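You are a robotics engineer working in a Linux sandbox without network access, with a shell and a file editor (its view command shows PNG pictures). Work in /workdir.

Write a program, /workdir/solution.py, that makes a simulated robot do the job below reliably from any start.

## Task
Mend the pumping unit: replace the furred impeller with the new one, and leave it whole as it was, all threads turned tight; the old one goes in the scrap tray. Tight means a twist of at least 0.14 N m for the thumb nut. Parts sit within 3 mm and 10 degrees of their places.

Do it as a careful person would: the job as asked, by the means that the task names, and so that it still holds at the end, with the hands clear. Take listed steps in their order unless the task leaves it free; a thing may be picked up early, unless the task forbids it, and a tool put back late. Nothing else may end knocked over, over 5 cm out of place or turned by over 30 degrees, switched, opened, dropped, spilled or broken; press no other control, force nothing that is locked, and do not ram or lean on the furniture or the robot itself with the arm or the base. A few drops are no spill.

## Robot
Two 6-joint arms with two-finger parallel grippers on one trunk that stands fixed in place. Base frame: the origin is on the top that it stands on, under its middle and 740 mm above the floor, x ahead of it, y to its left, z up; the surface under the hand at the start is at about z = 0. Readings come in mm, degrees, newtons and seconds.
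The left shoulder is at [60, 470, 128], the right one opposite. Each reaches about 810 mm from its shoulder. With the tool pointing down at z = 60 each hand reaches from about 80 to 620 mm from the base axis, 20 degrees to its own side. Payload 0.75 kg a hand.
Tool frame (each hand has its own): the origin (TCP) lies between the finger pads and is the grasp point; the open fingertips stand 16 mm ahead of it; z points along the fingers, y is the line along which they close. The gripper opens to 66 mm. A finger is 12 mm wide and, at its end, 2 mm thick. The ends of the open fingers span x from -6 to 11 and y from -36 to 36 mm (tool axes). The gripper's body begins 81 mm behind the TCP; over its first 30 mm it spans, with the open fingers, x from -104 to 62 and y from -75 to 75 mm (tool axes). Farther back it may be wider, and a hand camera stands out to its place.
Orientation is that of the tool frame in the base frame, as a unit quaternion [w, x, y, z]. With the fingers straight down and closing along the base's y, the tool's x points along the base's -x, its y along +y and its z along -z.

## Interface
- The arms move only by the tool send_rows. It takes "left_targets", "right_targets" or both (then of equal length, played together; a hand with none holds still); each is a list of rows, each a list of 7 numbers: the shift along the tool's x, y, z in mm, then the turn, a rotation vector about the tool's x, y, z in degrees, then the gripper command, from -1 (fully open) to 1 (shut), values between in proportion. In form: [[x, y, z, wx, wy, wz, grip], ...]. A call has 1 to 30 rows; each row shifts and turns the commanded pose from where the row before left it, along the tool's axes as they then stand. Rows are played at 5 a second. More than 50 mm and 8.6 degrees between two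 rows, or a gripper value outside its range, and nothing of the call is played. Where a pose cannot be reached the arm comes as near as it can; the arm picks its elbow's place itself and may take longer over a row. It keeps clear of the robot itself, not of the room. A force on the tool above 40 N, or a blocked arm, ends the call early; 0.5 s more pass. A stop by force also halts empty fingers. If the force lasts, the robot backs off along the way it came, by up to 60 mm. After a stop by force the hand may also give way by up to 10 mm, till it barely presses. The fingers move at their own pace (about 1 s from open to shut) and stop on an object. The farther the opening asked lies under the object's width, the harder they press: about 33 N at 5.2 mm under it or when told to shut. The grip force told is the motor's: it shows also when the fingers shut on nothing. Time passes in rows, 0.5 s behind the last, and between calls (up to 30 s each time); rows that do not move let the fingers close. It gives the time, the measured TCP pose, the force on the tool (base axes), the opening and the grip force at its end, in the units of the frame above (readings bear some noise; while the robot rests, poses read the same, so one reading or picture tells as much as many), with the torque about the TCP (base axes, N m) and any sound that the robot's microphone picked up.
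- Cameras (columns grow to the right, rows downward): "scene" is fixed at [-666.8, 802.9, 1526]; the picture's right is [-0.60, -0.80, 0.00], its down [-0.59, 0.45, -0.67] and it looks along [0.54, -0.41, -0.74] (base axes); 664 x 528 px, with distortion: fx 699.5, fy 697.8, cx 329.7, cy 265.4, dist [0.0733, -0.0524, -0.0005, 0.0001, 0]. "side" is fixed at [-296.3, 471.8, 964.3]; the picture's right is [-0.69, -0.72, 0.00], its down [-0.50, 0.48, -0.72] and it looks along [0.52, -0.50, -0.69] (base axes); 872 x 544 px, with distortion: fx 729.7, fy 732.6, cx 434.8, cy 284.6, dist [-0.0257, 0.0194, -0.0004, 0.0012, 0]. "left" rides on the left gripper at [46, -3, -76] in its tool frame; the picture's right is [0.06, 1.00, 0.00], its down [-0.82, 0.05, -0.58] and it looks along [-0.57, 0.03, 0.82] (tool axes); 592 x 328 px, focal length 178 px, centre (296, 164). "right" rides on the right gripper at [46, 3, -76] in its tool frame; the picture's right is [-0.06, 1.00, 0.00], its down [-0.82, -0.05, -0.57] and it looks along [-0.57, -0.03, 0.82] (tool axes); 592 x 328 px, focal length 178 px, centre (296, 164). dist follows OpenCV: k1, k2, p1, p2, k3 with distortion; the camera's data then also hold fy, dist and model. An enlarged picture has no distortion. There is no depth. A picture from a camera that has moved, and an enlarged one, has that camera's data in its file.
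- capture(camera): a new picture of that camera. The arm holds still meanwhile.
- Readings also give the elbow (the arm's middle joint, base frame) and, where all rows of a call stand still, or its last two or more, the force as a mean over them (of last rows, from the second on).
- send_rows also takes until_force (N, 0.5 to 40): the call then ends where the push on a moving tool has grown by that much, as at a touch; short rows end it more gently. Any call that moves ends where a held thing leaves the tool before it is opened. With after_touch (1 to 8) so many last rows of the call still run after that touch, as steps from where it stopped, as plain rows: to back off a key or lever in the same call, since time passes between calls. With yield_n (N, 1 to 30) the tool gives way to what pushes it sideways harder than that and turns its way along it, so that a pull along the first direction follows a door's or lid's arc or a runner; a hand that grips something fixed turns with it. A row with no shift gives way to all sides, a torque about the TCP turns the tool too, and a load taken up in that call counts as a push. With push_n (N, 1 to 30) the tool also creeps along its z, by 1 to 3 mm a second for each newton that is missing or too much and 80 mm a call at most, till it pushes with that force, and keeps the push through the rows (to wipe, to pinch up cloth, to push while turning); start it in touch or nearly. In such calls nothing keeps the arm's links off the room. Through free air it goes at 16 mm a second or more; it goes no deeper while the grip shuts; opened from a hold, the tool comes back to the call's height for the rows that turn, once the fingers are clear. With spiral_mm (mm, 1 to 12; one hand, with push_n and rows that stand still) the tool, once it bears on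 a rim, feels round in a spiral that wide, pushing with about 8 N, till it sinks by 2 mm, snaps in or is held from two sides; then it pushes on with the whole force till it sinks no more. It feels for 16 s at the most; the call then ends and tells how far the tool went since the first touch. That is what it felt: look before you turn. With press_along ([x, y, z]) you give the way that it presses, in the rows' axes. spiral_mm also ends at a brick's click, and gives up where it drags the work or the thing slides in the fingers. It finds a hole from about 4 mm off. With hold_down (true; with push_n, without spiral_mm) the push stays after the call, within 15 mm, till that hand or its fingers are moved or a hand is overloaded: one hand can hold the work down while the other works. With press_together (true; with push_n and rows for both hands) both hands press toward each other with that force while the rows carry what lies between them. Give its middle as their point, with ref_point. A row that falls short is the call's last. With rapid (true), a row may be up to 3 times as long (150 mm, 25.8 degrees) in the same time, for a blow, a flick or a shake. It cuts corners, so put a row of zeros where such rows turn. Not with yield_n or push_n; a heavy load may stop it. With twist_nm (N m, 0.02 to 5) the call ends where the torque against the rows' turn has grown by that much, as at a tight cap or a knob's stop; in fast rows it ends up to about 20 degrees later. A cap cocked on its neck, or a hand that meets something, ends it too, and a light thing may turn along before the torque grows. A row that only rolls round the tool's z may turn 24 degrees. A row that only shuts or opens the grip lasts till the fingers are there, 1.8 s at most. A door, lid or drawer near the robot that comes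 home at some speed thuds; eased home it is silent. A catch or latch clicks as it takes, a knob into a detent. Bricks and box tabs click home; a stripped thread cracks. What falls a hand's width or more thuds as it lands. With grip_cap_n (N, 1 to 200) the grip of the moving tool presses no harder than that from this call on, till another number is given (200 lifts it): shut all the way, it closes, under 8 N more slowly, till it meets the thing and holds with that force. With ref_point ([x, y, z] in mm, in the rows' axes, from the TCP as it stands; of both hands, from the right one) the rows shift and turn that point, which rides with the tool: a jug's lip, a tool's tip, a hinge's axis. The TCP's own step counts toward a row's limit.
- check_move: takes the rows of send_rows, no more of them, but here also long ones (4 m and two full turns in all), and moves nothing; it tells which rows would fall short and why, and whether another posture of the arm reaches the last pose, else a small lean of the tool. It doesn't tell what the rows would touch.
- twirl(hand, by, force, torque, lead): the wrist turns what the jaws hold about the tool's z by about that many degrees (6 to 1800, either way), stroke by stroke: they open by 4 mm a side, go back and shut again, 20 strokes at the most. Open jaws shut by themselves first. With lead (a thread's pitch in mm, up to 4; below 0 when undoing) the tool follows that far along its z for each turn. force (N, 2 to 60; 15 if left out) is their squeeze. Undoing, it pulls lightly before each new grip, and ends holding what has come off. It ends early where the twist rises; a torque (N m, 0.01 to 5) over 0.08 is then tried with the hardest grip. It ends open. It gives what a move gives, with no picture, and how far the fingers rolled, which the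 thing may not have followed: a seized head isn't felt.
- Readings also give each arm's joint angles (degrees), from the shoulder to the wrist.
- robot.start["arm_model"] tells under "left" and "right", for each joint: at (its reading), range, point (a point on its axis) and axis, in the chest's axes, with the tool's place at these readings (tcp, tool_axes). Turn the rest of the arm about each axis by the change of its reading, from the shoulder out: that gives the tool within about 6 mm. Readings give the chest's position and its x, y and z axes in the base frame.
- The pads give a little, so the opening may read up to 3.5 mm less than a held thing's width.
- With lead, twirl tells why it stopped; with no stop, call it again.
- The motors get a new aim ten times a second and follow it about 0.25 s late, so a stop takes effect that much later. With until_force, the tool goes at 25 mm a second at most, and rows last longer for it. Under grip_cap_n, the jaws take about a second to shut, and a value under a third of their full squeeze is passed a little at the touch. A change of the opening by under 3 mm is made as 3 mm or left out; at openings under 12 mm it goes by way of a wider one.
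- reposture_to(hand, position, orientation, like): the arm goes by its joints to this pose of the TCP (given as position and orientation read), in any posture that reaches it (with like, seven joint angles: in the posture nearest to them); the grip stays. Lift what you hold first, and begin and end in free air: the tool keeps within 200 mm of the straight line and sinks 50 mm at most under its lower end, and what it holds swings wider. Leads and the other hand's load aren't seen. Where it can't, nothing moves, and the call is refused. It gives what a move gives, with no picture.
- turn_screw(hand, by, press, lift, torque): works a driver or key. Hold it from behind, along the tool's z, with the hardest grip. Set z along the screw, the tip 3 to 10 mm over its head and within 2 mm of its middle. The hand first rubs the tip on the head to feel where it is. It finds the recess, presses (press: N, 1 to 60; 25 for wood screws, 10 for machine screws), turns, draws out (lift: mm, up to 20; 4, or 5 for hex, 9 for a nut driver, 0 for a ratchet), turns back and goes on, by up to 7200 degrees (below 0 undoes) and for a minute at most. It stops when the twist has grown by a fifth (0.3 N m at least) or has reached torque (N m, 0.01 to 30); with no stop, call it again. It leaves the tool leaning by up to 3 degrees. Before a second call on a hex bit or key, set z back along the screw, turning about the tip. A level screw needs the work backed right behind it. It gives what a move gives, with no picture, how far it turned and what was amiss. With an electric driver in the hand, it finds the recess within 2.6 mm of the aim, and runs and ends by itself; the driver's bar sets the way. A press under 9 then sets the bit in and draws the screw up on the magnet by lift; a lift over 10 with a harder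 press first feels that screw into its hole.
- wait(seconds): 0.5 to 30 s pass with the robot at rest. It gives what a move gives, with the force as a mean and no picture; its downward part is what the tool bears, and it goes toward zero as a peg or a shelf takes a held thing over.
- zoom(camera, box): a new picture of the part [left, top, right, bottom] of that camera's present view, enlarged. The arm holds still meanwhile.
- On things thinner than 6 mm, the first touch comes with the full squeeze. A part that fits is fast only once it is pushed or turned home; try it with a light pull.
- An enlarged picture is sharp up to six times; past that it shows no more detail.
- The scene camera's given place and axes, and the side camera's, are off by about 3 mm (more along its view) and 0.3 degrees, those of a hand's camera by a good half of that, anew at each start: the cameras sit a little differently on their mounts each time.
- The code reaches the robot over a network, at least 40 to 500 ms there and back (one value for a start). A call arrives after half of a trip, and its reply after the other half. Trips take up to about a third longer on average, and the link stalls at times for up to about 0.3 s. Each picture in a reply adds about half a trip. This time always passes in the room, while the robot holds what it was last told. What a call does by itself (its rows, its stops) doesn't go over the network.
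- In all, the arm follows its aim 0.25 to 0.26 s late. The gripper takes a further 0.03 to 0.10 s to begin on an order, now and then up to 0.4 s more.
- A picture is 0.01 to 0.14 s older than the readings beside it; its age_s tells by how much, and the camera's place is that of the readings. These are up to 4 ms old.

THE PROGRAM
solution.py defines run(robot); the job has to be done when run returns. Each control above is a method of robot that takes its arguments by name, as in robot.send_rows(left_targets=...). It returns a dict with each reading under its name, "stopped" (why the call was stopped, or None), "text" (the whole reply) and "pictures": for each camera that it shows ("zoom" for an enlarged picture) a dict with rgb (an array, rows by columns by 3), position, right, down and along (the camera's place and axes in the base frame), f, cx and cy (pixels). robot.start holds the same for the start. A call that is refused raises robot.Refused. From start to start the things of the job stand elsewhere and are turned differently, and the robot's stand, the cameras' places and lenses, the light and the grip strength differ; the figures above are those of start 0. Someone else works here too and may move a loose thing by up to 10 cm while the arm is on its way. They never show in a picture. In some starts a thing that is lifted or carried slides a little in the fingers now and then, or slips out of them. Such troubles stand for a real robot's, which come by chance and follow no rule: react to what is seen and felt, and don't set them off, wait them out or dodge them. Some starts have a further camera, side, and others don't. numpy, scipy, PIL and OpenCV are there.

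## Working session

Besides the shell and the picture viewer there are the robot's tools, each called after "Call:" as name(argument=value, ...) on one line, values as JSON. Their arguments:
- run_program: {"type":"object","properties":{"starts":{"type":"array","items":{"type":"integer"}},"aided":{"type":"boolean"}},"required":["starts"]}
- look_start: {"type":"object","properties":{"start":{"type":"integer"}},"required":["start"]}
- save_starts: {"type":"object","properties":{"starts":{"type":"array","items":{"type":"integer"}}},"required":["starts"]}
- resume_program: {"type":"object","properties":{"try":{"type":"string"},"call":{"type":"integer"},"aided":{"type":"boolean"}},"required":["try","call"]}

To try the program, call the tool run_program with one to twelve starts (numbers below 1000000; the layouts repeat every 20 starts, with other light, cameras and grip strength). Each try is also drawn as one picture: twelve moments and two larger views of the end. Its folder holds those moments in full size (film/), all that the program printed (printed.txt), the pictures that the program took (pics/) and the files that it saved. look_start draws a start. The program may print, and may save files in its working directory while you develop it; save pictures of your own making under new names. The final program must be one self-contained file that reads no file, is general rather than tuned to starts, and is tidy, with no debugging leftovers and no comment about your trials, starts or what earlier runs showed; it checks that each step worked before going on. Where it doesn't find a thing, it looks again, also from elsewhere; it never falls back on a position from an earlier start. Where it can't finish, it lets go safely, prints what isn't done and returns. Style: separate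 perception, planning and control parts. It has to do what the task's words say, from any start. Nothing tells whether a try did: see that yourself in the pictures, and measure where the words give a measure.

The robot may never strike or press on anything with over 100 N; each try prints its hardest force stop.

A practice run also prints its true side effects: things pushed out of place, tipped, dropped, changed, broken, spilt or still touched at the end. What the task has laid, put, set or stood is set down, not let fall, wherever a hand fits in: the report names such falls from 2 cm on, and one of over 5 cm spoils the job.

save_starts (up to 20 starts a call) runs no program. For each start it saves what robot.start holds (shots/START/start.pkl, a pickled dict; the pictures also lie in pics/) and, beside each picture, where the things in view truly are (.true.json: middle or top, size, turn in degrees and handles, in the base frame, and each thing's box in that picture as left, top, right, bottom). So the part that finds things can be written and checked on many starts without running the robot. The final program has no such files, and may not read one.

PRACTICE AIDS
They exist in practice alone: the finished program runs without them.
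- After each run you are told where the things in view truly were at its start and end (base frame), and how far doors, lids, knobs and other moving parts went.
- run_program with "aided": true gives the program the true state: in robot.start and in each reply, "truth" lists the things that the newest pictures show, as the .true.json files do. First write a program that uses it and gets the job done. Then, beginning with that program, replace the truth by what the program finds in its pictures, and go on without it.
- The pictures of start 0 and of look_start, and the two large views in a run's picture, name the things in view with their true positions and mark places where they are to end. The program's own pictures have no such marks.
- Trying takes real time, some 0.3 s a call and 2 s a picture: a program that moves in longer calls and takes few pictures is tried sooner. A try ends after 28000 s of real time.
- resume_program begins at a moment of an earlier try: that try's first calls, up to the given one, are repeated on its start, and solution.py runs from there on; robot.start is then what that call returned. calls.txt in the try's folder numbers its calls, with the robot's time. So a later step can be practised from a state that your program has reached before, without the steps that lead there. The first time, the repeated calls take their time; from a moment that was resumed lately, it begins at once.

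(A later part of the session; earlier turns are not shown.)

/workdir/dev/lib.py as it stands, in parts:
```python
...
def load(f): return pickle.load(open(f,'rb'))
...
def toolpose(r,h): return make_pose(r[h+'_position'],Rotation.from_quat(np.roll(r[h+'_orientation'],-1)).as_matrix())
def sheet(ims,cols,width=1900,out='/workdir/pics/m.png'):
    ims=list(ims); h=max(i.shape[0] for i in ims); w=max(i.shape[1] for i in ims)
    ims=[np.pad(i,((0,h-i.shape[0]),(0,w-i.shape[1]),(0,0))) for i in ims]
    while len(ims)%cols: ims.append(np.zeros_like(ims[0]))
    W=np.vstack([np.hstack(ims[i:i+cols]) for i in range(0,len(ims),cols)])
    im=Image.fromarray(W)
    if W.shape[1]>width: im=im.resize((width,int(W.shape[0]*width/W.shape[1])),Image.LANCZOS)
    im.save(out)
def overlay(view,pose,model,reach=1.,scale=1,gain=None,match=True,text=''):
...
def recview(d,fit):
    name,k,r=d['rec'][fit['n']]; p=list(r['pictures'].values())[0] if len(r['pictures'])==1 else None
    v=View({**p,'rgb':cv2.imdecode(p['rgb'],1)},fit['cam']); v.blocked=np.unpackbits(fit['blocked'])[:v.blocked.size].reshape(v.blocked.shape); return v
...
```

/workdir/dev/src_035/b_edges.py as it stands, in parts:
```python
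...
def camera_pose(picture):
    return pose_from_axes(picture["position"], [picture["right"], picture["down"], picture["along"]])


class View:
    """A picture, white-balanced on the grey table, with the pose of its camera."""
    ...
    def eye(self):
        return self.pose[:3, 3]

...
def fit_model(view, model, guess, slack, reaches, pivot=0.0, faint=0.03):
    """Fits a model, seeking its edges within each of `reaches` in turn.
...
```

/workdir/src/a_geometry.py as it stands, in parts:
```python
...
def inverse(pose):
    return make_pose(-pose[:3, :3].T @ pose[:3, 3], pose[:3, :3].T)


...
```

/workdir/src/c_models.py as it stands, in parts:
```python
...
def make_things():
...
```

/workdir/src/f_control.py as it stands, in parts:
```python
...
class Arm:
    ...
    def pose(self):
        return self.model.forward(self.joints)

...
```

Call:
run_program(starts=[53,45,41,44,46,47,58,54], aided=true)

```text
start 53: the program ran to its end; ended at 942 s after 489 calls; force stops 1, the hardest at 40 N; side effects: none; picture: runs/038_start53/film.png
truly, at the start (base frame, mm): new impeller middle [345.0, -74.0, 11.0], turned 129.0 degrees; inlet cover middle [250.0, -50.0, 166.0], turned -90.0 degrees; strainer middle [250.0, -50.0, 168.0], turned -90.0 degrees; scrap top [164.0, -258.0, 4.0], turned -121.0 degrees; scrap tray middle [164.0, -258.0, 13.0], turned -121.0 degrees
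truly, at the end (base frame, mm): new impeller middle [250.0, -50.0, 153.0], turned 180.0 degrees; thumb nut middle [250.0, -50.0, 170.0], turned 3.0 degrees; inlet cover middle [250.0, -50.0, 166.0], turned -90.0 degrees; strainer middle [250.0, -50.0, 168.0], turned -91.0 degrees; furred impeller middle [163.0, -259.0, 15.0], turned -75.0 degrees; scrap top [164.0, -258.0, 4.0], turned -121.0 degrees; scrap tray middle [164.0, -258.0, 13.0], turned -121.0 degrees
Trouble: the new impeller is nowhere to be seen.
The pump is mended.
calls 489 sim 942.0 real 970 cpu 43

start 45: the program ran to its end; ended at 945 s after 431 calls; force stops 1, the hardest at 40 N; side effects: none; picture: runs/038_start45/film.png
truly, at the start (base frame, mm): new impeller middle [286.0, 6.0, 11.0], turned 38.0 degrees; inlet cover middle [150.0, 50.0, 166.0], turned -90.0 degrees; strainer middle [150.0, 50.0, 168.0], turned -90.0 degrees; scrap top [69.0, -218.0, 4.0], turned -76.0 degrees; leaflet middle [453.0, 352.0, 133.0], turned -97.0 degrees; scrap tray middle [69.0, -218.0, 13.0], turned -76.0 degrees
truly, at the end (base frame, mm): new impeller middle [150.0, 50.0, 153.0], turned -1.0 degrees; thumb nut middle [150.0, 50.0, 170.0], turned 35.0 degrees; inlet cover middle [150.0, 50.0, 166.0], turned -93.0 degrees; strainer middle [150.0, 50.0, 168.0], turned -88.0 degrees; furred impeller middle [68.0, -218.0, 15.0], turned 75.0 degrees; scrap top [69.0, -218.0, 4.0], turned -77.0 degrees; leaflet middle [453.0, 352.0, 133.0], turned -97.0 degrees; scrap tray middle [69.0, -218.0, 13.0], turned -77.0 degrees
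Trouble: the thumb nut slipped out of the fingers.
The pump is mended.
calls 431 sim 945.3 real 995 cpu 41

start 41: the program ran to its end; ended at 802 s after 426 calls; force stops 1, the hardest at 41 N; side effects: none; picture: runs/038_start41/film.png
truly, at the start (base frame, mm): new impeller middle [271.0, 243.0, 11.0], turned -50.0 degrees; inlet cover middle [250.0, 100.0, 166.0], turned -90.0 degrees; strainer middle [250.0, 100.0, 168.0], turned -90.0 degrees; scrap top [175.0, -111.0, 4.0], turned -44.0 degrees; leaflet middle [495.0, 480.0, 133.0], turned -75.0 degrees
truly, at the end (base frame, mm): new impeller middle [250.0, 100.0, 153.0], turned -89.0 degrees; thumb nut middle [250.0, 100.0, 170.0], turned 1.0 degrees; inlet cover middle [250.0, 100.0, 166.0], turned -54.0 degrees; strainer middle [250.0, 100.0, 168.0], turned -90.0 degrees; furred impeller middle [175.0, -113.0, 15.0], turned -121.0 degrees; scrap top [175.0, -111.0, 4.0], turned -44.0 degrees; leaflet middle [495.0, 480.0, 133.0], turned -75.0 degrees
Trouble: the inlet cover slipped out of the fingers.
The pump is mended.
calls 426 sim 802.1 real 854 cpu 41

start 44: the program ran to its end; ended at 854 s after 437 calls; force stops 1, the hardest at 40 N; side effects: none; picture: runs/038_start44/film.png
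truly, at the start (base frame, mm): new impeller middle [258.0, -75.0, 11.0], turned -55.0 degrees; inlet cover middle [200.0, 100.0, 166.0], turned -90.0 degrees; strainer middle [200.0, 100.0, 168.0], turned -90.0 degrees; scrap top [281.0, -236.0, 4.0], turned -83.0 degrees; leaflet middle [404.0, 398.0, 133.0], turned -88.0 degrees; scrap tray middle [281.0, -236.0, 13.0], turned -83.0 degrees
truly, at the end (base frame, mm): new impeller middle [200.0, 100.0, 153.0], turned 176.0 degrees; thumb nut middle [200.0, 100.0, 170.0], turned 31.0 degrees; inlet cover middle [200.0, 100.0, 166.0], turned -89.0 degrees; strainer middle [200.0, 100.0, 168.0], turned -89.0 degrees; furred impeller middle [279.0, -242.0, 15.0], turned -120.0 degrees; scrap top [281.0, -236.0, 4.0], turned -83.0 degrees; leaflet middle [404.0, 398.0, 133.0], turned -88.0 degrees; scrap tray middle [281.0, -236.0, 13.0], turned -83.0 degrees
Trouble: the new impeller isn't where it was.
The pump is mended.
calls 437 sim 853.9 real 901 cpu 39

start 46: the program ran to its end; ended at 515 s after 227 calls; force stops 0; side effects: none; picture: runs/038_start46/film.png
truly, at the start (base frame, mm): new impeller middle [183.0, 89.0, 11.0], turned 50.0 degrees; inlet cover middle [300.0, 100.0, 166.0], turned -90.0 degrees; strainer middle [300.0, 100.0, 168.0], turned -90.0 degrees; scrap top [313.0, -129.0, 4.0], turned -92.0 degrees; scrap tray middle [313.0, -129.0, 13.0], turned -92.0 degrees
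truly, at the end (base frame, mm): new impeller middle [183.0, 89.0, 11.0], turned 50.0 degrees; thumb nut middle [451.0, 191.0, 7.0], turned -176.0 degrees; inlet cover middle [317.0, 371.0, 12.0], turned -31.0 degrees; strainer middle [241.0, 280.0, 34.0], turned -76.0 degrees; furred impeller middle [150.0, -7.0, 11.0], turned -121.0 degrees; scrap top [313.0, -129.0, 4.0], turned -92.0 degrees; leaflet middle [525.0, 462.0, 133.0], turned -104.0 degrees
Trouble: the furred impeller isn't where it was.
Trouble: the furred impeller isn't where it was.
Trouble: the furred impeller isn't where it was.
Trouble: the furred impeller isn't where it was.
Trouble: the furred impeller isn't where it was.
Not done: put the furred impeller in the scrap tray; fit the new impeller; screw the thumb nut tight; put on the inlet cover; put on the strainer.
calls 227 sim 514.6 real 508 cpu 38

start 47: the program ran to its end; ended at 787 s after 377 calls; force stops 1, the hardest at 40 N; side effects: none; picture: runs/038_start47/film.png
truly, at the start (base frame, mm): new impeller middle [155.0, 48.0, 11.0], turned 123.0 degrees; inlet cover middle [300.0, 50.0, 166.0], turned -90.0 degrees; strainer middle [300.0, 50.0, 168.0], turned -90.0 degrees; scrap top [375.0, -221.0, 4.0], turned -110.0 degrees; leaflet middle [487.0, 462.0, 133.0], turned -84.0 degrees; scrap tray middle [375.0, -221.0, 13.0], turned -110.0 degrees
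truly, at the end (base frame, mm): new impeller middle [155.0, 48.0, 11.0], turned 123.0 degrees; thumb nut middle [80.0, 203.0, 7.0], turned 161.0 degrees; inlet cover middle [321.0, 232.0, 12.0], turned -74.0 degrees; strainer middle [199.0, 216.0, 34.0], turned -105.0 degrees; furred impeller middle [235.0, -129.0, 11.0], turned -134.0 degrees; scrap top [375.0, -221.0, 4.0], turned -110.0 degrees; leaflet middle [487.0, 462.0, 133.0], turned -84.0 degrees; scrap tray middle [375.0, -221.0, 13.0], turned -110.0 degrees
Trouble: the furred impeller doesn't come off.
Trouble: the scrap tray is nowhere to be seen.
Trouble: the scrap tray is nowhere to be seen.
Trouble: the furred impeller isn't where it was.
Trouble: the scrap tray is nowhere to be seen.
Not done: put the furred impeller in the scrap tray; fit the new impeller; screw the thumb nut tight; put on the inlet cover; put on the strainer.
calls 377 sim 787.3 real 838 cpu 42

start 58: the program ran to its end; ended at 859 s after 427 calls; force stops 1, the hardest at 43 N; side effects: none; picture: runs/038_start58/film.png
truly, at the start (base frame, mm): new impeller middle [212.0, -176.0, 11.0], turned -13.0 degrees; inlet cover middle [250.0, 0.0, 166.0], turned -90.0 degrees; strainer middle [250.0, 0.0, 168.0], turned -90.0 degrees; scrap top [304.0, -290.0, 4.0], turned -96.0 degrees; scrap tray middle [304.0, -290.0, 13.0], turned -96.0 degrees; leaflet middle [439.0, 155.0, 133.0], turned -89.0 degrees
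truly, at the end (base frame, mm): new impeller middle [250.0, 0.0, 153.0], turned -90.0 degrees; thumb nut middle [250.0, 0.0, 170.0], turned -42.0 degrees; inlet cover middle [250.0, 0.0, 166.0], turned -90.0 degrees; strainer middle [250.0, 0.0, 168.0], turned -91.0 degrees; furred impeller middle [302.0, -292.0, 15.0], turned -104.0 degrees; scrap top [304.0, -290.0, 4.0], turned -96.0 degrees; scrap tray middle [304.0, -290.0, 13.0], turned -96.0 degrees; leaflet middle [439.0, 155.0, 133.0], turned -89.0 degrees
The pump is mended.
calls 427 sim 859.0 real 920 cpu 34

start 54: the program ran to its end; ended at 834 s after 439 calls; force stops 1, the hardest at 40 N; side effects: none; picture: runs/038_start54/film.png
truly, at the start (base frame, mm): new impeller middle [81.0, -151.0, 11.0], turned -93.0 degrees; inlet cover middle [250.0, 0.0, 166.0], turned -90.0 degrees; strainer middle [250.0, 0.0, 168.0], turned -90.0 degrees; scrap top [328.0, -335.0, 4.0], turned -100.0 degrees; scrap tray middle [328.0, -335.0, 13.0], turned -100.0 degrees
truly, at the end (base frame, mm): new impeller middle [250.0, 0.0, 153.0], turned -90.0 degrees; thumb nut middle [250.0, 0.0, 170.0], turned 4.0 degrees; inlet cover middle [250.0, 0.0, 166.0], turned -90.0 degrees; strainer middle [250.0, 0.0, 168.0], turned -90.0 degrees; furred impeller middle [332.0, -336.0, 15.0], turned -119.0 degrees; scrap top [328.0, -335.0, 4.0], turned -100.0 degrees; scrap tray middle [328.0, -335.0, 13.0], turned -100.0 degrees
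The pump is mended.
calls 439 sim 834.0 real 918 cpu 35
```

```bash
cd /workdir; grep -n "raised" runs/038_start46/log.txt | head -3; dev/L 038_start46 140 190 "\* pump top\|look_for\|hover\|regrip" | cut -c1-170 | head -60
```

```text
244: 180  360.5     pick_up raised Trouble("the furred impeller isn't where it was")
245: 180  360.5    pick_up_anyhow raised Trouble("the furred impeller isn't where it was")
246: 180  360.5   scrap raised Trouble("the furred impeller isn't where it was")
 140 286.9 move l err [-2.8 -0.4 -0.5 0.1 -0.3 -0.3] at <298.1 91.0 230.5 y-57.1 t0.4> F[ 7.3 -10.4 4.1] tw -0.01 o 30.0 q6 1 
 141 288.7 move l err [-1. -0.2 -0.2 0.1 -0.3 -0. ] at <300.0 91.3 200.8 y-56.8 t0.4> F[ 5.5 -9.2 2.9] tw -0.04 o 30.0 q6 1 
 141 288.7 inspect furred impeller
 143 288.7 * measure_on_pump furred impeller <298.8 94.6 142.0 y0.2 t0.0> -> <298.6 94.9 142.9 y0.5 t0.2> 0.78/138 TRUE [300.0, 100.0] z142.0 y-90.0 t
 144 291.3 move l err [ 0.5 -0.3 2.2 -0.4 -0.1 0.1] at <302.0 91.7 203.2 y-44.4 t0.4> F[-1.9 2.4 -3.1] tw 0.01 o 30.0 q6 -11 
 144 291.3 grip left furred impeller <301.5 92.0 172.0 y-44.5 t0.0>
 145 293.9 move l err [0.1 1. 0.8 0.3 0.3 0.1] at <301.7 93.0 173.8 y-44.4 t0.4> F[ 0.6 -0.9 3.5] tw -0.02 o 30.0 q6 -11 
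 146 295.4 settle l err [ 0.5 -0.2 1.5 -0. 0.1 0.1] at <302.1 91.8 173.5 y-44.4 t0.2> F[ 2.4 -3.8 2.4] tw -0.01 o 30.0 q6 -11 
 148 297.6 shut l 200 at <302.3 91.5 172.5 y-44.4 t0.2> F[ 5.1 -7.3 7.6] tw -0.00 o 17.0 q6 -11 
 149 300.0 move l err [-0.6 0.3 -5.9 0.3 0. 0. ] at <301.7 91.8 174.6 y-44.4 t0.1> F[ -3.7 5.8 -20.9] tw -0.01 o 17.0 q6 -11 
 160 317.9 strain l err [ 1.7 -1.5 26.7 -3.6 -2.3 0.1] at <303.9 90.0 214.2 y-44.4 t4.4> F[ 3.1 -5.1 -2.1] tw -0.00 o 17.0 q6 -11 True
 161 319.7 move l err [ 0.4 0.5 -1.5 0.1 -0.2 0. ] at <302.6 92.0 212.6 y-44.4 t0.1> F[-5.6 9.1 -4.5] tw -0.03 o 17.0 q6 -11 
 161 319.7 park left .
 161 319.7 set_down left <150.0 -10.0 0.0 y-30.0 t0.0>
 162 321.8 move l err [ 0.1 -0.7 0. -0. 0. 0.1] at <302.7 91.3 245.5 y-44.2 t0.1> F[-5.6 8.6 -5.4] tw 0.01 o 17.0 q6 -11 
 163 324.5 move l err [ 0.8 0. -1. 0.3 -0.4 0. ] at <152.1 -14.5 244.5 y-74.9 t0.3> F[-2.7 13.5 -6.9] tw -0.00 o 17.0 q6 -3 
 164 327.1 move l err [-1.5 -0.8 0.7 -0.3 -0.1 -0.3] at <149.8 -15.3 66.2 y-75.2 t0.5> F[ 0.5 -0.8 2.9] tw -0.02 o 17.0 q6 -2 
 165 327.1 * measure_held furred impeller <148.6 -11.0 35.7 y-30.3 t0.4> -> <148.6 -10.1 35.8 y-30.3 t2.9> 0.95/114 TRUE [149.0, -5.0] z35.0 y-121.0 t
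 166 329.9 move l err [-0.7 -0.5 0.2 0.3 0. -0.3] at <150.3 -14.2 35.9 y-75.2 t3.0> F[-0.1 -1.3 3.3] tw -0.10 o 17.0 q6 -2 
 167 332.1 move l err [ 0. -1.3 0.7 -0.3 -0. 0. ] at <151.0 -15.0 30.4 y-74.9 t3.6> F[ 0.3 -1.4 5.6] tw -0.04 o 17.0 q6 -2 
 170 337.2 move l err [-0.1 -0.4 -3.2 0.1 0. -0.2] at <151.1 -16.2 56.4 y-75.1 t3.8> F[-0. -0.8 -4.8] tw -0.03 o 30.0 q6 -2 
 170 337.2 find furred impeller
 171 339.7 move l err [ 0.2 1.3 2.5 -0.2 -0.3 0.3] at <151.2 -15.0 233.5 y-74.8 t4.1> F[-2.1 11.1 -5.3] tw 0.00 o 30.0 q6 -3 
 172 341.5 move l err [-0.2 0.4 -0.3 -0.2 0.2 0.4] at <149.9 -12.0 304.7 y-78.6 t8.3> F[-2.4 13.3 -8.3] tw 0.03 o 30.0 q6 1 
 174 341.5 * measure_on_table furred impeller <149.5 -13.0 0.0 y-30.0 t0.0> -> <149.3 -10.3 -1.4 y-30.7 t0.4> 0.93/175 TRUE [150.0, -7.0] z0.0 y-121.0
 174 341.5 pick_up_anyhow furred impeller .
 174 341.5 pick_up right furred impeller .
 175 345.7 move l err [-0.2 -0.4 1. 0. -0. -0.2] at <149.7 -12.4 306.0 y-78.8 t8.3> F[-2.8 13.5 -9.2] tw 0.01 o 30.0 q6 1 
 176 351.0 move l err [ 4.2 3.1 -7.4 -1.8 1.1 -0.4] at <234.2 473.2 322.6 y-0.4 t2.1> F[-3.9 -1.2 -5.6] tw 0.01 o 30.0 q6 7 
 178 357.9 move r err [ 0.7 0.7 -5.6 -1.1 -0.5 -0.1] at <149.1 -5.9 225.4 y104.2 t1.2> F[ -1.9 -12.5 -6. ] tw -0.03 o 30.0 q6 -24 
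 179 360.5 move r err [-2.1 3. 2.8 0.5 -0.3 0.4] at <146.3 -3.6 61.8 y104.8 t0.6> F[-0. 2.1 3.3] tw 0.06 o 30.0 q6 -24 
 180 360.5 * measure_part furred impeller <149.3 -10.3 -0.0 y-30.7 t0.0> -> <149.5 -8.0 0.3 y-30.7 t0.8> 0.47/44 TRUE [150.0, -7.0] z0.0 y-121.0 t0
 180 360.5 pick_up raised Trouble("the furred impeller isn't where it was")
 180 360.5 pick_up_anyhow raised Trouble("the furred impeller isn't where it was")
 180 360.5 scrap raised Trouble("the furred impeller isn't where it was")
 180 360.5 clear_hands
 181 365.5 move r err [ 0.3 -2.5 -0.4 0.5 0.3 0.1] at <146.6 -6.1 244.6 y104.8 t0.9> F[ -2.6 -13.1 -6.6] tw -0.02 o 30.0 q6 -24 
 181 365.5 scrap
 181 365.5 find furred impeller
 182 367.3 move r err [ 0.4 0.4 1.5 -0.4 0.1 -0.1] at <147.0 -5.8 306.5 y104.7 t2.5> F[ -2.9 -14. -9.6] tw -0.05 o 30.0 q6 -24 
 183 373.0 move r err [ 0.5 -3.1 -8.8 2.1 0.8 0.1] at <230.5 -473.0 321.2 y0.1 t2.3> F[-3.1 0.8 -4.6] tw 0.02 o 30.0 q6 -1 
 184 378.1 move l err [ 0.3 -3.3 -8.7 1.5 -0.5 0.2] at <149.7 -13.6 296.3 y-78.9 t6.3> F[-2.3 13.1 -8.2] tw 0.02 o 30.0 q6 1 
 186 378.1 * measure_on_table furred impeller <149.5 -13.0 0.0 y-30.7 t0.0> -> <149.2 -10.3 -1.4 y-30.7 t0.5> 0.94/176 TRUE [150.0, -7.0] z0.0 y-121.0
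 186 378.1 pick_up_anyhow furred impeller .
 186 378.1 pick_up right furred impeller .
 187 382.1 move l err [-0.3 -0.3 1.6 -0.3 0. 0.1] at <149.4 -14.0 306.6 y-78.8 t6.6> F[-2.7 14.1 -9.5] tw 0.03 o 30.0 q6 1 
 188 387.4 move l err [-0.1 4.8 -6.5 -1.8 0.7 -0.2] at <229.9 474.9 323.5 y-0.2 t2.0> F[-3.5 -1. -5.8] tw 0.05 o 30.0 q6 7 
 189 393.1 move r err [ 5.1 1.1 -8.8 -1.5 -0.4 -0.7] at <153.4 -5.5 222.2 y103.6 t1.6> F[ -1.7 -10.4 -4.8] tw 0.01 o 30.0 q6 -24 
 190 395.8 move r err [ 1.4 -0.3 2.3 0. -0.1 0.3] at <149.6 -6.9 61.3 y104.6 t0.1> F[0.6 2.2 3.3] tw -0.02 o 30.0 q6 -24 
```

```bash
cd /workdir; dev/L 038_start47 135 290 "\* pump top\|hover\|regrip\|settle" | cut -c1-150 | head -120
```

```text
 137 297.7 roll l 319.78 at <291.5 52.2 189.3 y132.1 t0.1> F[ 0.9 -1.4 0. ] tw 0.01 o 33.3 q6 160 False
 137 297.7 grip left thumb nut <290.3 51.4 186.8 y132.1 t0.0> 200
 138 299.7 move l err [ 0.3 -0.6 1. -0.2 -0.2 -0.3] at <290.7 50.9 187.7 y131.8 t0.3> F[ 0.8 -1. 2.1] tw 0.00 o 33.3 q6 160 
 140 302.4 shut l 200 at <292.8 52.4 187.5 y132.1 t0.4> F[-1.2 5.9 0.1] tw 0.01 o 20.5 q6 160 
 141 306.4 roll l -319.80 at <290.9 52.2 188.0 y91.5 t0.2> F[ 0.1 0.8 -0.9] tw -0.07 o 20.5 q6 -160 False
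 142 308.6 move l err [-0.1 -0.2 -3.7 -0. 0.2 -0. ] at <290.8 52.1 189.3 y91.5 t0.0> F[-3.2 7.3 -6.1] tw 0.00 o 20.5 q6 -160 
 145 315.6 roll l 319.76 at <289.9 53.0 189.9 y131.8 t0.2> F[-2.5 4.6 -3.8] tw 0.04 o 33.5 q6 160 False
 145 315.6 grip left thumb nut <290.3 51.4 187.5 y131.8 t0.0> 200
 146 317.6 move l err [-0.2 0.5 -2.7 -0.1 0.1 0. ] at <290.1 51.9 184.7 y131.8 t0.1> F[ 3.5 -5.3 4.2] tw -0.02 o 33.5 q6 160 
 147 319.6 move l err [-0.5 -0.5 -0.1 0.1 -0. 0. ] at <289.9 50.9 187.3 y131.8 t0.1> F[-6.6 12.3 -4.8] tw -0.01 o 33.5 q6 160 
 149 322.5 shut l 200 at <292.8 51.8 187.5 y132.1 t0.3> F[ 2.5 -0.7 5.5] tw -0.01 o 19.9 q6 160 
 150 326.5 roll l -319.82 at <291.2 51.4 188.7 y91.3 t0.5> F[-3.8 9.2 -2.8] tw -0.01 o 19.9 q6 -160 False
 151 328.8 move l err [-0.2 -0.6 2. -0.2 -0. 0.2] at <290.9 50.7 195.6 y91.4 t0.3> F[-6.5 12.4 -5.8] tw -0.02 o 19.9 q6 -160 
 152 331.4 move l err [-0.2 -0.3 2. 0. -0. -0. ] at <290.7 50.4 205.6 y91.4 t0.3> F[-6.9 12.3 -6.3] tw 0.00 o 19.9 q6 -160 
 153 333.5 move l err [-0.6 0.1 1.3 -0.1 0.1 -0. ] at <290.4 50.8 211.9 y91.4 t0.2> F[-7.3 11.9 -6.6] tw 0.00 o 19.9 q6 -160 
 153 333.5 park left .
 153 333.5 set_down left <75.0 215.0 0.0 y135.0 t0.0>
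 154 335.8 move l err [ 0.4 -0.3 0.1 -0.1 -0.2 0.1] at <290.8 50.5 234.7 y91.5 t0.1> F[-7.9 13.4 -7.3] tw 0.03 o 19.9 q6 -160 
 156 343.8 move l err [ 0.2 1.1 3.8 -0.8 -0.5 0. ] at <75.3 216.9 238.4 y-92.3 t1.0> F[ 1.3 -8.3 2.4] tw 0.00 o 19.9 q6 -1 
 157 346.6 move l err [ 0.7 3. 3.1 -0.3 -0.3 -0.4] at <75.8 218.8 57.7 y-92.7 t0.4> F[-0.4 -0.9 4.1] tw 0.02 o 19.9 q6 -0 
 158 346.6 * measure_held thumb nut <75.8 217.9 38.1 y134.6 t0.4> -> <76.0 219.4 38.2 y134.6 t0.5> 0.46/31 TRUE [82.0, 211.0] z38.0 y160.0 t1
 159 349.9 move l err [-0.1 -1.4 1.1 0.1 -0.2 -0.2] at <75.0 214.4 25.7 y-92.5 t0.0> F[ 0.9 0.8 16.4] tw -0.03 o 19.9 q6 -1 
 160 352.3 move l err [-0. -1.4 7.1 0.1 0.1 -0.1] at <75.1 214.4 25.7 y-92.4 t0.4> F[-1.5 12.9 32. ] tw 0.07 o 19.9 q6 -0 
 163 357.7 move l err [-0.1 -7.2 8.9 -2.4 0. 0.1] at <73.3 202.7 69.2 y-92.2 t3.4> F[ 0.3 -0.3 -7.1] tw 0.02 o 33.9 q6 -1 
 163 357.7 scrap
 163 357.7 take_off furred impeller
 165 361.3 move l err [ 0.4 4. 0.5 -0.3 0. 0.1] at <73.7 206.4 231.5 y-92.0 t3.9> F[ 0.8 -0.5 -5.4] tw -0.03 o 29.9 q6 -1 
 166 364.6 move l err [ 0.4 -2.5 0.2 0. 0.5 -0.4] at <292.9 45.2 231.2 y-61.6 t0.5> F[-7.2 12.9 -6.9] tw -0.02 o 29.9 q6 -7 
 167 366.7 move l err [ 1.3 -2.2 -4.2 0.4 0.4 0.4] at <293.8 45.5 196.8 y-60.8 t0.6> F[ 8.7 -15.1 4.5] tw -0.06 o 29.9 q6 -7 
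 167 366.7 inspect furred impeller
 169 366.7 * measure_on_pump furred impeller <290.6 51.0 142.0 y-0.6 t0.0> -> <290.4 51.4 143.7 y-0.8 t0.6> 0.71/124 TRUE [300.0, 50.0] z142.0 y-90.0 
 170 370.2 move l err [-0.5 0.2 -2.9 0.1 -0. -0.1] at <292.8 48.5 198.1 y-45.9 t0.1> F[ 8.3 -14.8 4.5] tw 0.02 o 29.9 q6 -22 
 170 370.2 grip left furred impeller <293.3 48.3 172.0 y-45.8 t0.0>
 171 372.9 move l err [-0.2 -0.6 1.1 0.3 -0. 0.2] at <293.1 47.7 174.1 y-45.6 t0.3> F[ 7. -12.6 3.3] tw -0.01 o 29.9 q6 -23 
 174 381.8 shut l 200 at <294.5 51.3 172.5 y-45.5 t0.6> F[ 1.1 -0. 5.3] tw -0.07 o 19.2 q6 -23 
 175 384.4 move l err [-0.2 0.7 -7.8 0.6 0.3 -0. ] at <294.3 52.0 172.7 y-45.5 t1.2> F[ -7.2 12.8 -10.9] tw 0.01 o 17.2 q6 -23 
 189 409.7 !! stopped in row 3 (left hand): the force on the tool passed its limit at 40 N (the readings are from after the stop); the commanded pose 
 190 411.0 strain l err [ -0.2 0.9 -12.2 -0. 0. -0. ] at <294.3 52.2 175.3 y-45.5 t0.6> F[ 1.5 -3.4 3.5] tw 0.01 o 17.0 q6 -23 False
 193 416.3 move l err [ 0.4 0.2 -1. 0.2 0.2 0.1] at <294.7 52.5 203.3 y-45.4 t0.8> F[-7.5 12.7 -5.8] tw -0.01 o 30.0 q6 -23 
 193 416.3 take_off raised Trouble("the furred impeller doesn't come off")
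 193 416.3 scrap raised Trouble("the furred impeller doesn't come off")
 193 416.3 clear_hands
 194 418.8 move l err [-0.5 0.1 1.4 0. -0. -0. ] at <294.3 52.6 246.4 y-45.4 t0.8> F[-8. 14.5 -8.2] tw 0.02 o 30.0 q6 -23 
 194 418.8 scrap
 194 418.8 take_off furred impeller
 195 421.0 move l err [ 0.1 -2.1 -0.2 -0.1 -0. 0.1] at <294.7 48.8 203.6 y-61.2 t0.1> F[ 8.4 -14.8 4.6] tw 0.06 o 30.0 q6 -7 
 195 421.0 inspect furred impeller
 197 421.0 * measure_on_pump furred impeller <290.6 51.0 142.0 y-0.8 t0.0> -> <290.8 51.1 146.0 y1.8 t0.4> 0.68/119 TRUE [300.0, 50.0] z145.0 y-88.0 t
 198 424.6 move l err [ 0.3 0.8 -1. -0.2 -0. -0.4] at <293.7 49.3 204.0 y-43.6 t0.2> F[ 2. -3. -2.3] tw -0.02 o 30.0 q6 -25 
 198 424.6 grip left furred impeller <293.4 48.4 176.0 y-43.2 t0.0>
 199 427.3 move l err [-0.6 0.9 -1. 0.1 -0.1 0.5] at <292.8 49.4 176.0 y-42.7 t0.2> F[ 7.4 -12.5 3.5] tw -0.04 o 30.0 q6 -26 
 202 431.8 shut l 200 at <294.4 52.1 176.1 y-42.7 t0.6> F[-0.1 3.4 3.1] tw -0.03 o 17.6 q6 -25 
 203 434.4 move l err [-0. 0. -7.8 0.6 0.4 0.3] at <294.4 52.1 176.3 y-42.5 t1.2> F[ -3.9 7.7 -17.5] tw 0.04 o 17.2 q6 -26 
 215 456.4 strain l err [ 0.6 -0.2 16.1 -1.8 -1. 0.5] at <295.0 51.9 203.2 y-42.2 t1.7> F[-2.4 5.3 -8.7] tw -0.05 o 17.0 q6 -26 True
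 216 458.5 move l err [-1.1 -0.3 0.2 0.1 -0. 0.2] at <293.3 51.7 213.3 y-42.5 t0.7> F[-7.1 12.9 -6.5] tw 0.01 o 17.0 q6 -26 
 216 458.5 park left .
 216 458.5 set_down left <150.0 -55.0 0.0 y-45.0 t0.0>
 217 460.9 move l err [-1.1 2. 0. 0. -0. -0.2] at <292.2 53.7 245.1 y-42.8 t0.7> F[-8.2 14. -7.7] tw 0.00 o 17.0 q6 -25 
 218 464.4 move l err [-1.3 -1.1 -2. 0.1 -0.3 -0.5] at <148.4 -58.1 243.1 y-89.8 t9.1> F[-3.3 18.7 -9.2] tw -0.00 o 17.0 q6 2 
 219 467.4 move l err [ 2.5 -1.8 2.3 -0.7 -0.5 -0.4] at <152.2 -58.9 67.5 y-89.9 t1.1> F[ 0.4 -3.1 3.5] tw -0.03 o 17.0 q6 2 
 220 467.4 * measure_held furred impeller <152.8 -57.2 37.3 y-45.4 t0.8> -> <150.2 -58.5 35.9 y-41.9 t1.0> 0.84/103 TRUE [163.0, -61.0] z34.0 y-132.0 
 221 470.8 move l err [ 0. 0.3 -1.5 0.6 0. 0.1] at <152.5 -54.9 35.0 y-92.8 t0.5> F[ 0.3 -3.8 3.5] tw 0.01 o 17.0 q6 6 
 222 473.0 move l err [ 0. -0.5 2.1 -0. 0.1 0.1] at <152.5 -55.7 32.7 y-92.8 t1.0> F[ 1.5 -10.4 9.2] tw 0.02 o 17.0 q6 6 
 225 478.3 move l err [-0.2 0.9 -3.7 0.2 0.1 -0. ] at <152.3 -54.6 58.4 y-92.8 t0.7> F[-0. 0.9 -5.6] tw 0.00 o 29.9 q6 6 
 225 478.3 find furred impeller
 225 478.3 look_for left furred impeller [150. -55.4 0. ]
 226 481.0 move l err [-0.3 0.8 1.4 -0.2 -0.1 0.3] at <152.0 -53.8 232.4 y-92.4 t6.5> F[-3.6 17.4 -8. ] tw 0.03 o 29.9 q6 6 
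 227 483.5 move l err [-4.4 1.3 2.2 -0.1 0.1 -0. ] at <138.6 -14.4 307.2 y-80.1 t11.6> F[ 3.5 -17.8 9.6] tw -0.02 o 29.9 q6 -8 
 229 483.5 * measure_on_table furred impeller <149.5 -52.0 0.0 y-44.9 t0.0> -> <151.4 -53.9 -0.0 y-44.8 t0.1> 0.87/161 TRUE [163.0, -58.0] z0.0 y-135.
 229 483.5 pick_up_anyhow furred impeller .
 229 483.5 pick_up right furred impeller .
 230 488.4 move l err [-0.3 0.4 2.2 -0.2 -0. -0. ] at <138.3 -14.0 309.4 y-80.1 t11.8> F[-0.8 4.4 -7. ] tw -0.03 o 29.9 q6 -8 
 231 493.7 move l err [ 5.3 3.1 -4.6 -1.6 1. -0.1] at <235.3 473.2 325.4 y-0.1 t1.9> F[-3.5 -0.4 -5.8] tw -0.02 o 29.9 q6 -7 
 233 500.8 move r err [ 3.9 1.5 -4.4 -0.7 -0.2 -0.5] at <155.2 -48.6 226.6 y89.8 t0.8> F[ -1.9 -10. -5.5] tw 0.00 o 30.0 q6 -13 
 234 503.7 move r err [-2.9 0.6 -0.8 -0.1 -0.3 0.2] at <148.4 -49.5 58.2 y90.5 t0.3> F[0.6 1.8 3.5] tw 0.02 o 30.0 q6 -13 
 235 503.7 * measure_part furred impeller <151.4 -53.9 -0.0 y-44.8 t0.0> -> <153.3 -57.8 1.4 y-44.8 t0.2> 0.95/88 TRUE [163.0, -58.0] z0.0 y-135.0 t0
 235 503.7 grip right furred impeller <153.3 -54.0 31.4 y90.2 t0.0>
 236 506.9 move r err [-0.6 -0.3 3. -0.1 -0.1 0. ] at <152.7 -54.3 35.4 y90.3 t0.2> F[0. 2. 3.6] tw 0.02 o 30.0 q6 -13 
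 237 509.2 move r err [-0.3 -1. -0.7 0.2 0.2 0.1] at <153.0 -55.1 30.7 y90.4 t0.3> F[0.1 2. 2.9] tw 0.02 o 30.0 q6 -14 
 240 513.7 shut r 200 at <154.0 -53.2 32.2 y90.4 t0.4> F[-0.3 -1.1 0. ] tw -0.01 o 16.9 q6 -14 
 241 516.1 move r err [-0.6 -0.2 -2. -0.2 0.3 0.2] at <153.4 -53.4 60.2 y90.5 t0.5> F[-0.1 -0.4 -5.5] tw -0.01 o 16.9 q6 -14 
 241 516.1 find scrap tray right
 241 516.1 look_for right scrap tray [ 363.3 -219.6 0. ]
 242 519.0 move r err [ 0.2 0.2 -0.4 0.1 -0.1 0.1] at <153.6 -53.2 245.3 y90.6 t0.5> F[-2.2 -8.4 -5.5] tw 0.01 o 16.9 q6 -14 
 243 522.2 move r err [ 1.7 -5.2 0.9 0.6 0.5 -0.3] at <318.4 -262.5 305.9 y38.7 t0.8> F[ 0. 0.4 -4.8] tw 0.02 o 16.9 q6 -1 
 244 522.2 fixed_views
 246 522.2 look_for right scrap tray [ 374. -231. 0.]
 247 526.0 move r err [-0.4 -0.3 -0.1 -0.1 -0.2 0.1] at <325.5 -267.2 304.9 y36.8 t0.2> F[-6.3 -4.7 -5.2] tw 0.06 o 16.9 q6 0 
 248 526.0 look_for right scrap tray [140. 0. 0.]
 249 529.8 move r err [-1.7 4. -3.3 -0.4 -0.5 -0.3] at <127.2 -55.0 301.7 y79.0 t0.6> F[ -1.6 -10.9 -8.6] tw -0.01 o 16.9 q6 1 
 250 529.8 look_for right scrap tray [ 140. -220. 0.]
 251 533.4 move r err [ 0.2 -1.8 2.4 0.6 -0.2 0.2] at <120.3 -278.4 307.4 y70.7 t0.7> F[1.1 5.2 3.8] tw 0.04 o 16.9 q6 -0 
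 252 533.4 look_for right scrap tray [140. 220. 0.]
 253 537.4 move r err [ 4.5 0.6 -2. -0.2 -0.3 -0.3] at <119.3 24.6 303.0 y82.4 t12.1> F[ -0.9 -14. -9.5] tw 0.03 o 16.9 q6 0 
 254 537.4 look_for right scrap tray [ 140. -380. 0.]
 255 541.8 move r err [-2.8 -3. 4.6 1.4 -0.2 -0. ] at <187.3 -331.1 309.6 y46.0 t1.4> F[3.1 4.1 3.5] tw -0.01 o 16.9 q6 -0 
 256 541.8 look_for right scrap tray [140. 380. 0.]
 257 546.2 move r err [ 2.4 -1.1 -1.9 -0.5 -0.5 -0.3] at <105.4 24.2 303.1 y83.8 t11.8> F[ -0.9 -13.8 -9.3] tw -0.02 o 16.9 q6 0 
 258 546.2 look_for right scrap tray [300. 0. 0.]
 259 549.6 move r err [ 0.7 -1.5 -1.8 0.4 0.4 0.1] at <272.7 -54.6 303.2 y62.3 t5.6> F[ -6.5 -12.6 -9.8] tw 0.01 o 16.9 q6 0 
 260 549.6 look_for right scrap tray [ 300. -220. 0.]
 261 553.0 move r err [ 0.4 0. 7.7 0.7 -0.4 -0.4] at <258.2 -262.7 312.7 y45.0 t0.8> F[4.9 5.8 4. ] tw 0.00 o 16.9 q6 1 
 262 553.0 look_for right scrap tray [300. 220. 0.]
 263 556.8 move r err [ 1.5 1.8 -5. -0.6 0. -0.3] at <221.9 0.4 300.0 y69.9 t11.6> F[ -4.4 -13.6 -9.4] tw -0.02 o 16.9 q6 1 
 264 556.8 look_for right scrap tray [ 300. -380. 0.]
 265 561.6 move r err [-0.5 -4.5 3.7 1.6 -0.9 0.2] at <243.3 -405.3 308.7 y20.4 t1.9> F[5.4 2.7 3.8] tw -0.03 o 16.9 q6 -2 
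 266 561.6 look_for right scrap tray [300. 380. 0.]
 267 566.6 move r err [ 4.8 3.8 -7.2 -1. -0.1 -0.2] at <196.1 11.8 297.8 y73.6 t11.4> F[ -3.1 -13.8 -9. ] tw 0.01 o 16.9 q6 0 
 268 566.6 find raised Trouble('the scrap tray is nowhere to be seen')
 268 566.6 scrap raised Trouble('the scrap tray is nowhere to be seen')
 268 566.6 clear_hands
 268 566.6 park right .
 268 566.6 set_down right <225.0 -130.0 0.0 y-45.0 t0.0>
 269 570.0 move r err [-1.3 0.5 -0.9 0.5 -0.1 -0. ] at <223.8 -124.9 244.8 y90.2 t0.9> F[3.9 9.6 4.3] tw 0.00 o 16.9 q6 -27 
 270 572.9 move r err [ 0.3 -0.7 5.1 0.3 -0.1 -0.1] at <225.4 -126.2 70.9 y90.0 t0.7> F[0.3 1.7 3.3] tw 0.03 o 16.9 q6 -27 
 271 572.9 * measure_held furred impeller <225.3 -130.6 40.1 y-45.1 t0.3> -> <225.4 -130.3 40.8 y-45.9 t0.1> 0.85/101 TRUE [235.0, -131.0] z38.0 y-135
 272 576.4 move r err [-0.9 -1.5 -2.6 -0.3 0. 0.1] at <223.9 -127.4 32.5 y91.1 t0.4> F[0.5 0.7 5.4] tw -0.05 o 16.9 q6 -28 
 273 578.5 move r err [ 0.3 0.3 3.4 0.4 -0.1 0.1] at <225.1 -125.6 32.5 y91.0 t1.2> F[-0.4 0.9 12.2] tw 0.06 o 16.9 q6 -28 
 276 583.8 move r err [ 0.9 1.7 4.3 0.8 -0.4 -0.1] at <226.5 -123.1 66.1 y91.1 t2.2> F[-0.5 -0.3 -5.6] tw 0.01 o 29.9 q6 -28 
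 276 583.8 scrap
```

```bash
cd /workdir; cat dev/refit.py; cat > dev/pic.py <<'E'
#!/usr/bin/env python3
# pic.py RUN:n ... : pictures of these calls, with the fit drawn if there was one
import sys; sys.path.insert(0,'/workdir/dev')
from lib import *
ims=[]; D={}; things={t.name:t for t in make_things()}
for a in sys.argv[1:]:
    run,ns=a.split(':'); d=D.setdefault(run,None) or load(f'/workdir/runs/{run}/rec.pkl'); D[run]=d
    for n in map(int,ns.split(',')):
        fits=[f for f in d['fits'] if f['n']==n]
        if fits and isinstance(fits[-1]['pose'],np.ndarray):
            f=fits[-1]; v=recview(d,f); m=things[f['thing']].model if f['thing'] else (open_pump_edges if f['fn']=='measure' else whole_pump_edges)
            im=overlay(v,f['pose'],m,text=f"{run[4:]} {n} {f['fn']} {f['share']:.2f}")
        else:
            p=list(d['rec'][n][2]['pictures'].values())[0]; im=overlay(View({**p,'rgb':cv2.imdecode(p['rgb'],1)}),None,None,text=f'{run[4:]} {n}')
        s=min(640/im.shape[1],440/im.shape[0]); ims.append(cv2.resize(im,None,fx=s,fy=s,interpolation=cv2.INTER_AREA))
sheet(ims,min(3,len(ims)))
E
chmod +x dev/pic.py; python3 - <<'E'
import pickle
d=pickle.load(open('/workdir/runs/038_start47/rec.pkl','rb'))
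print([(i,x[0]) for i,x in enumerate(d['rec']) if 240<i<250])
E
dev/pic.py 038_start46:180,174 038_start47:158,244,245,248
```

```text
# re-runs the recorded fits of runs with the present code
from lib import *
names={t.name:t for t in make_things()}
for run in sys.argv[3:]:
    d=load(f'/workdir/runs/{run}/rec.pkl')
    for f in d['fits']:
        if f['thing'] and sys.argv[1] in f['thing'] and sys.argv[2] in f['fn']:
            r=globals()[f['fn']](recview(d,f),names[f['thing']],*f['args']); t=f['truth'].get(f['thing'],{})
            print(run,f['fn'][8:],f['n'],r.pose[:3,3],'y%.1f t%.1f %.2f/%d'%(yaw_of(r.pose),tilt_of(r.pose),r.share,r.count),t.get('centre'),t.get('foot_top_z'),t.get('yaw'),t.get('tilt'))
[(241, 'send_rows'), (242, 'send_rows'), (243, 'send_rows'), (244, 'capture'), (245, 'capture'), (246, 'capture'), (247, 'send_rows'), (248, 'capture'), (249, 'send_rows')]
```

View /workdir/pics/m.png

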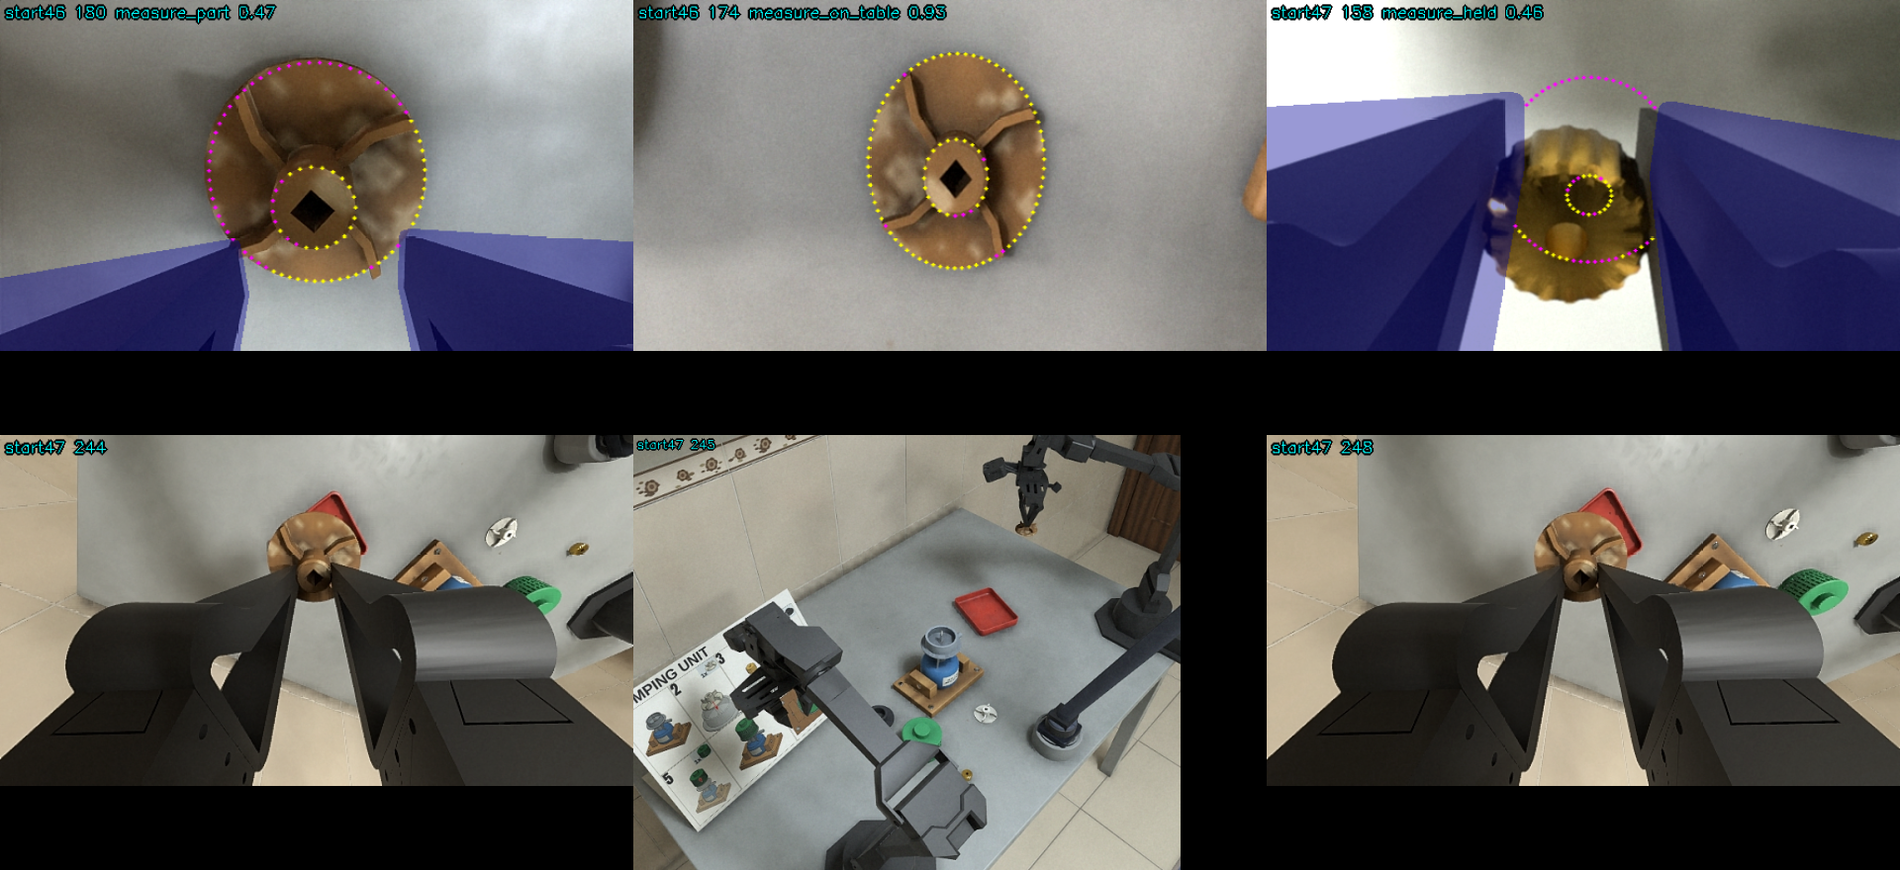

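```bash
cd /workdir; cat > dev/t24.py <<'E'
import sys; sys.path.insert(0,'dev')
from lib import *
ims=[]
for run in sorted(glob.glob('runs/038_*')):
    d=load(run+'/rec.pkl'); s=d['rec'][0][2]
    for h in ('left','right'):
        p=s['pictures'][h]; p={**p,'rgb':cv2.imdecode(p['rgb'],1)}; given=inverse(toolpose(s,h))@camera_pose(p); op=s[h+'_opening']
        v=View(p,given); fit=fit_model(v,partial(finger_edges,op),np.eye(4),[3,3,3,.01,.01,.01],[8,5,3,1.5,1])
        m=inverse(fit.pose)@given if fit.good else given
        # later zoomed views
        out=[]
        for f in d['fits']:
            if f['fn'] in('measure_part','measure_on_table','measure_on_pump') and f['fingers'] is not None and d['rec'][f['n']][1].get('camera')==h:
                q=list(d['rec'][f['n']][2]['pictures'].values())[0]; w=View({**q,'rgb':cv2.imdecode(q['rgb'],1)},given)
                g=fit_model(w,partial(finger_edges,f['fingers'][1]),np.eye(4),[3,3,3,.01,.01,.01],[8,5,3,1.5,1,.7])
                if g.share>.7 and g.count>45: out.append(-g.pose[:3,3])
        print(run[9:],h,'start',-fit.pose[:3,3],'%.2f/%d'%(fit.share,fit.count),'zooms',len(out),np.median(out,0) if out else '',np.std(out,0) if out else '')
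        if run.endswith(('47','45','41')): ims.append(overlay(v,fit.pose,partial(finger_edges,op),scale=1.6))
sheet(ims,2)
E
python3 dev/t24.py
```

```text
start41 left start [-0.11  1.32 -0.66] 0.90/76 zooms 12 [ 0.05  1.33 -1.36] [0.1  0.01 0.31]
start41 right start [-0.77 -0.27 -0.86] 1.00/84 zooms 2 [-0.7  -0.21 -1.62] [0.08 0.02 0.11]
start44 left start [-0.49 -0.13  0.6 ] 0.95/80 zooms 10 [-0.45 -0.19 -0.42] [0.08 0.02 0.23]
start44 right start [-0.49  1.75  0.39] 1.00/84 zooms 1 [-0.34  1.82 -0.82] [0. 0. 0.]
start45 left start [3.62 0.61 1.93] 1.00/84 zooms 10 [3.61 0.61 1.66] [0.13 0.02 0.33]
start45 right start [-1.35  0.64  0.25] 1.00/84 zooms 1 [-1.34  0.68 -0.54] [0. 0. 0.]
start46 left start [-3.94  0.39  4.28] 0.88/74 zooms 2 [-3.87  0.35  3.68] [0.08 0.   0.11]
start46 right start [ 0.83  0.77 -1.22] 1.00/84 zooms 5 [ 1.01  0.81 -2.12] [0.01 0.01 0.04]
start47 left start [-0.3   0.96  4.92] 0.63/53 zooms 2 [ 2.88  3.58 -3.49] [0.09 0.08 0.23]
start47 right start [-2.5   0.98 -0.51] 0.95/80 zooms 4 [-2.49  1.03 -1.3 ] [0.03 0.01 0.11]
start53 left start [-0.19 -0.35  1.58] 1.00/84 zooms 0  
start53 right start [-0.59 -1.13  3.19] 1.00/84 zooms 11 [-0.44 -1.07  2.31] [0.08 0.03 0.3 ]
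start54 left start [-3.04  0.76  3.46] 0.99/83 zooms 0  
start54 right start [-0.01 -0.71  0.77] 1.00/84 zooms 10 [ 0.1  -0.67  0.2 ] [0.12 0.02 0.36]
start58 left start [ 0.6  -0.66 -0.03] 0.89/75 zooms 0  
start58 right start [-0.21 -1.41  1.57] 1.00/84 zooms 9 [-0.27 -1.4   0.99] [0.07 0.02 0.15]
```

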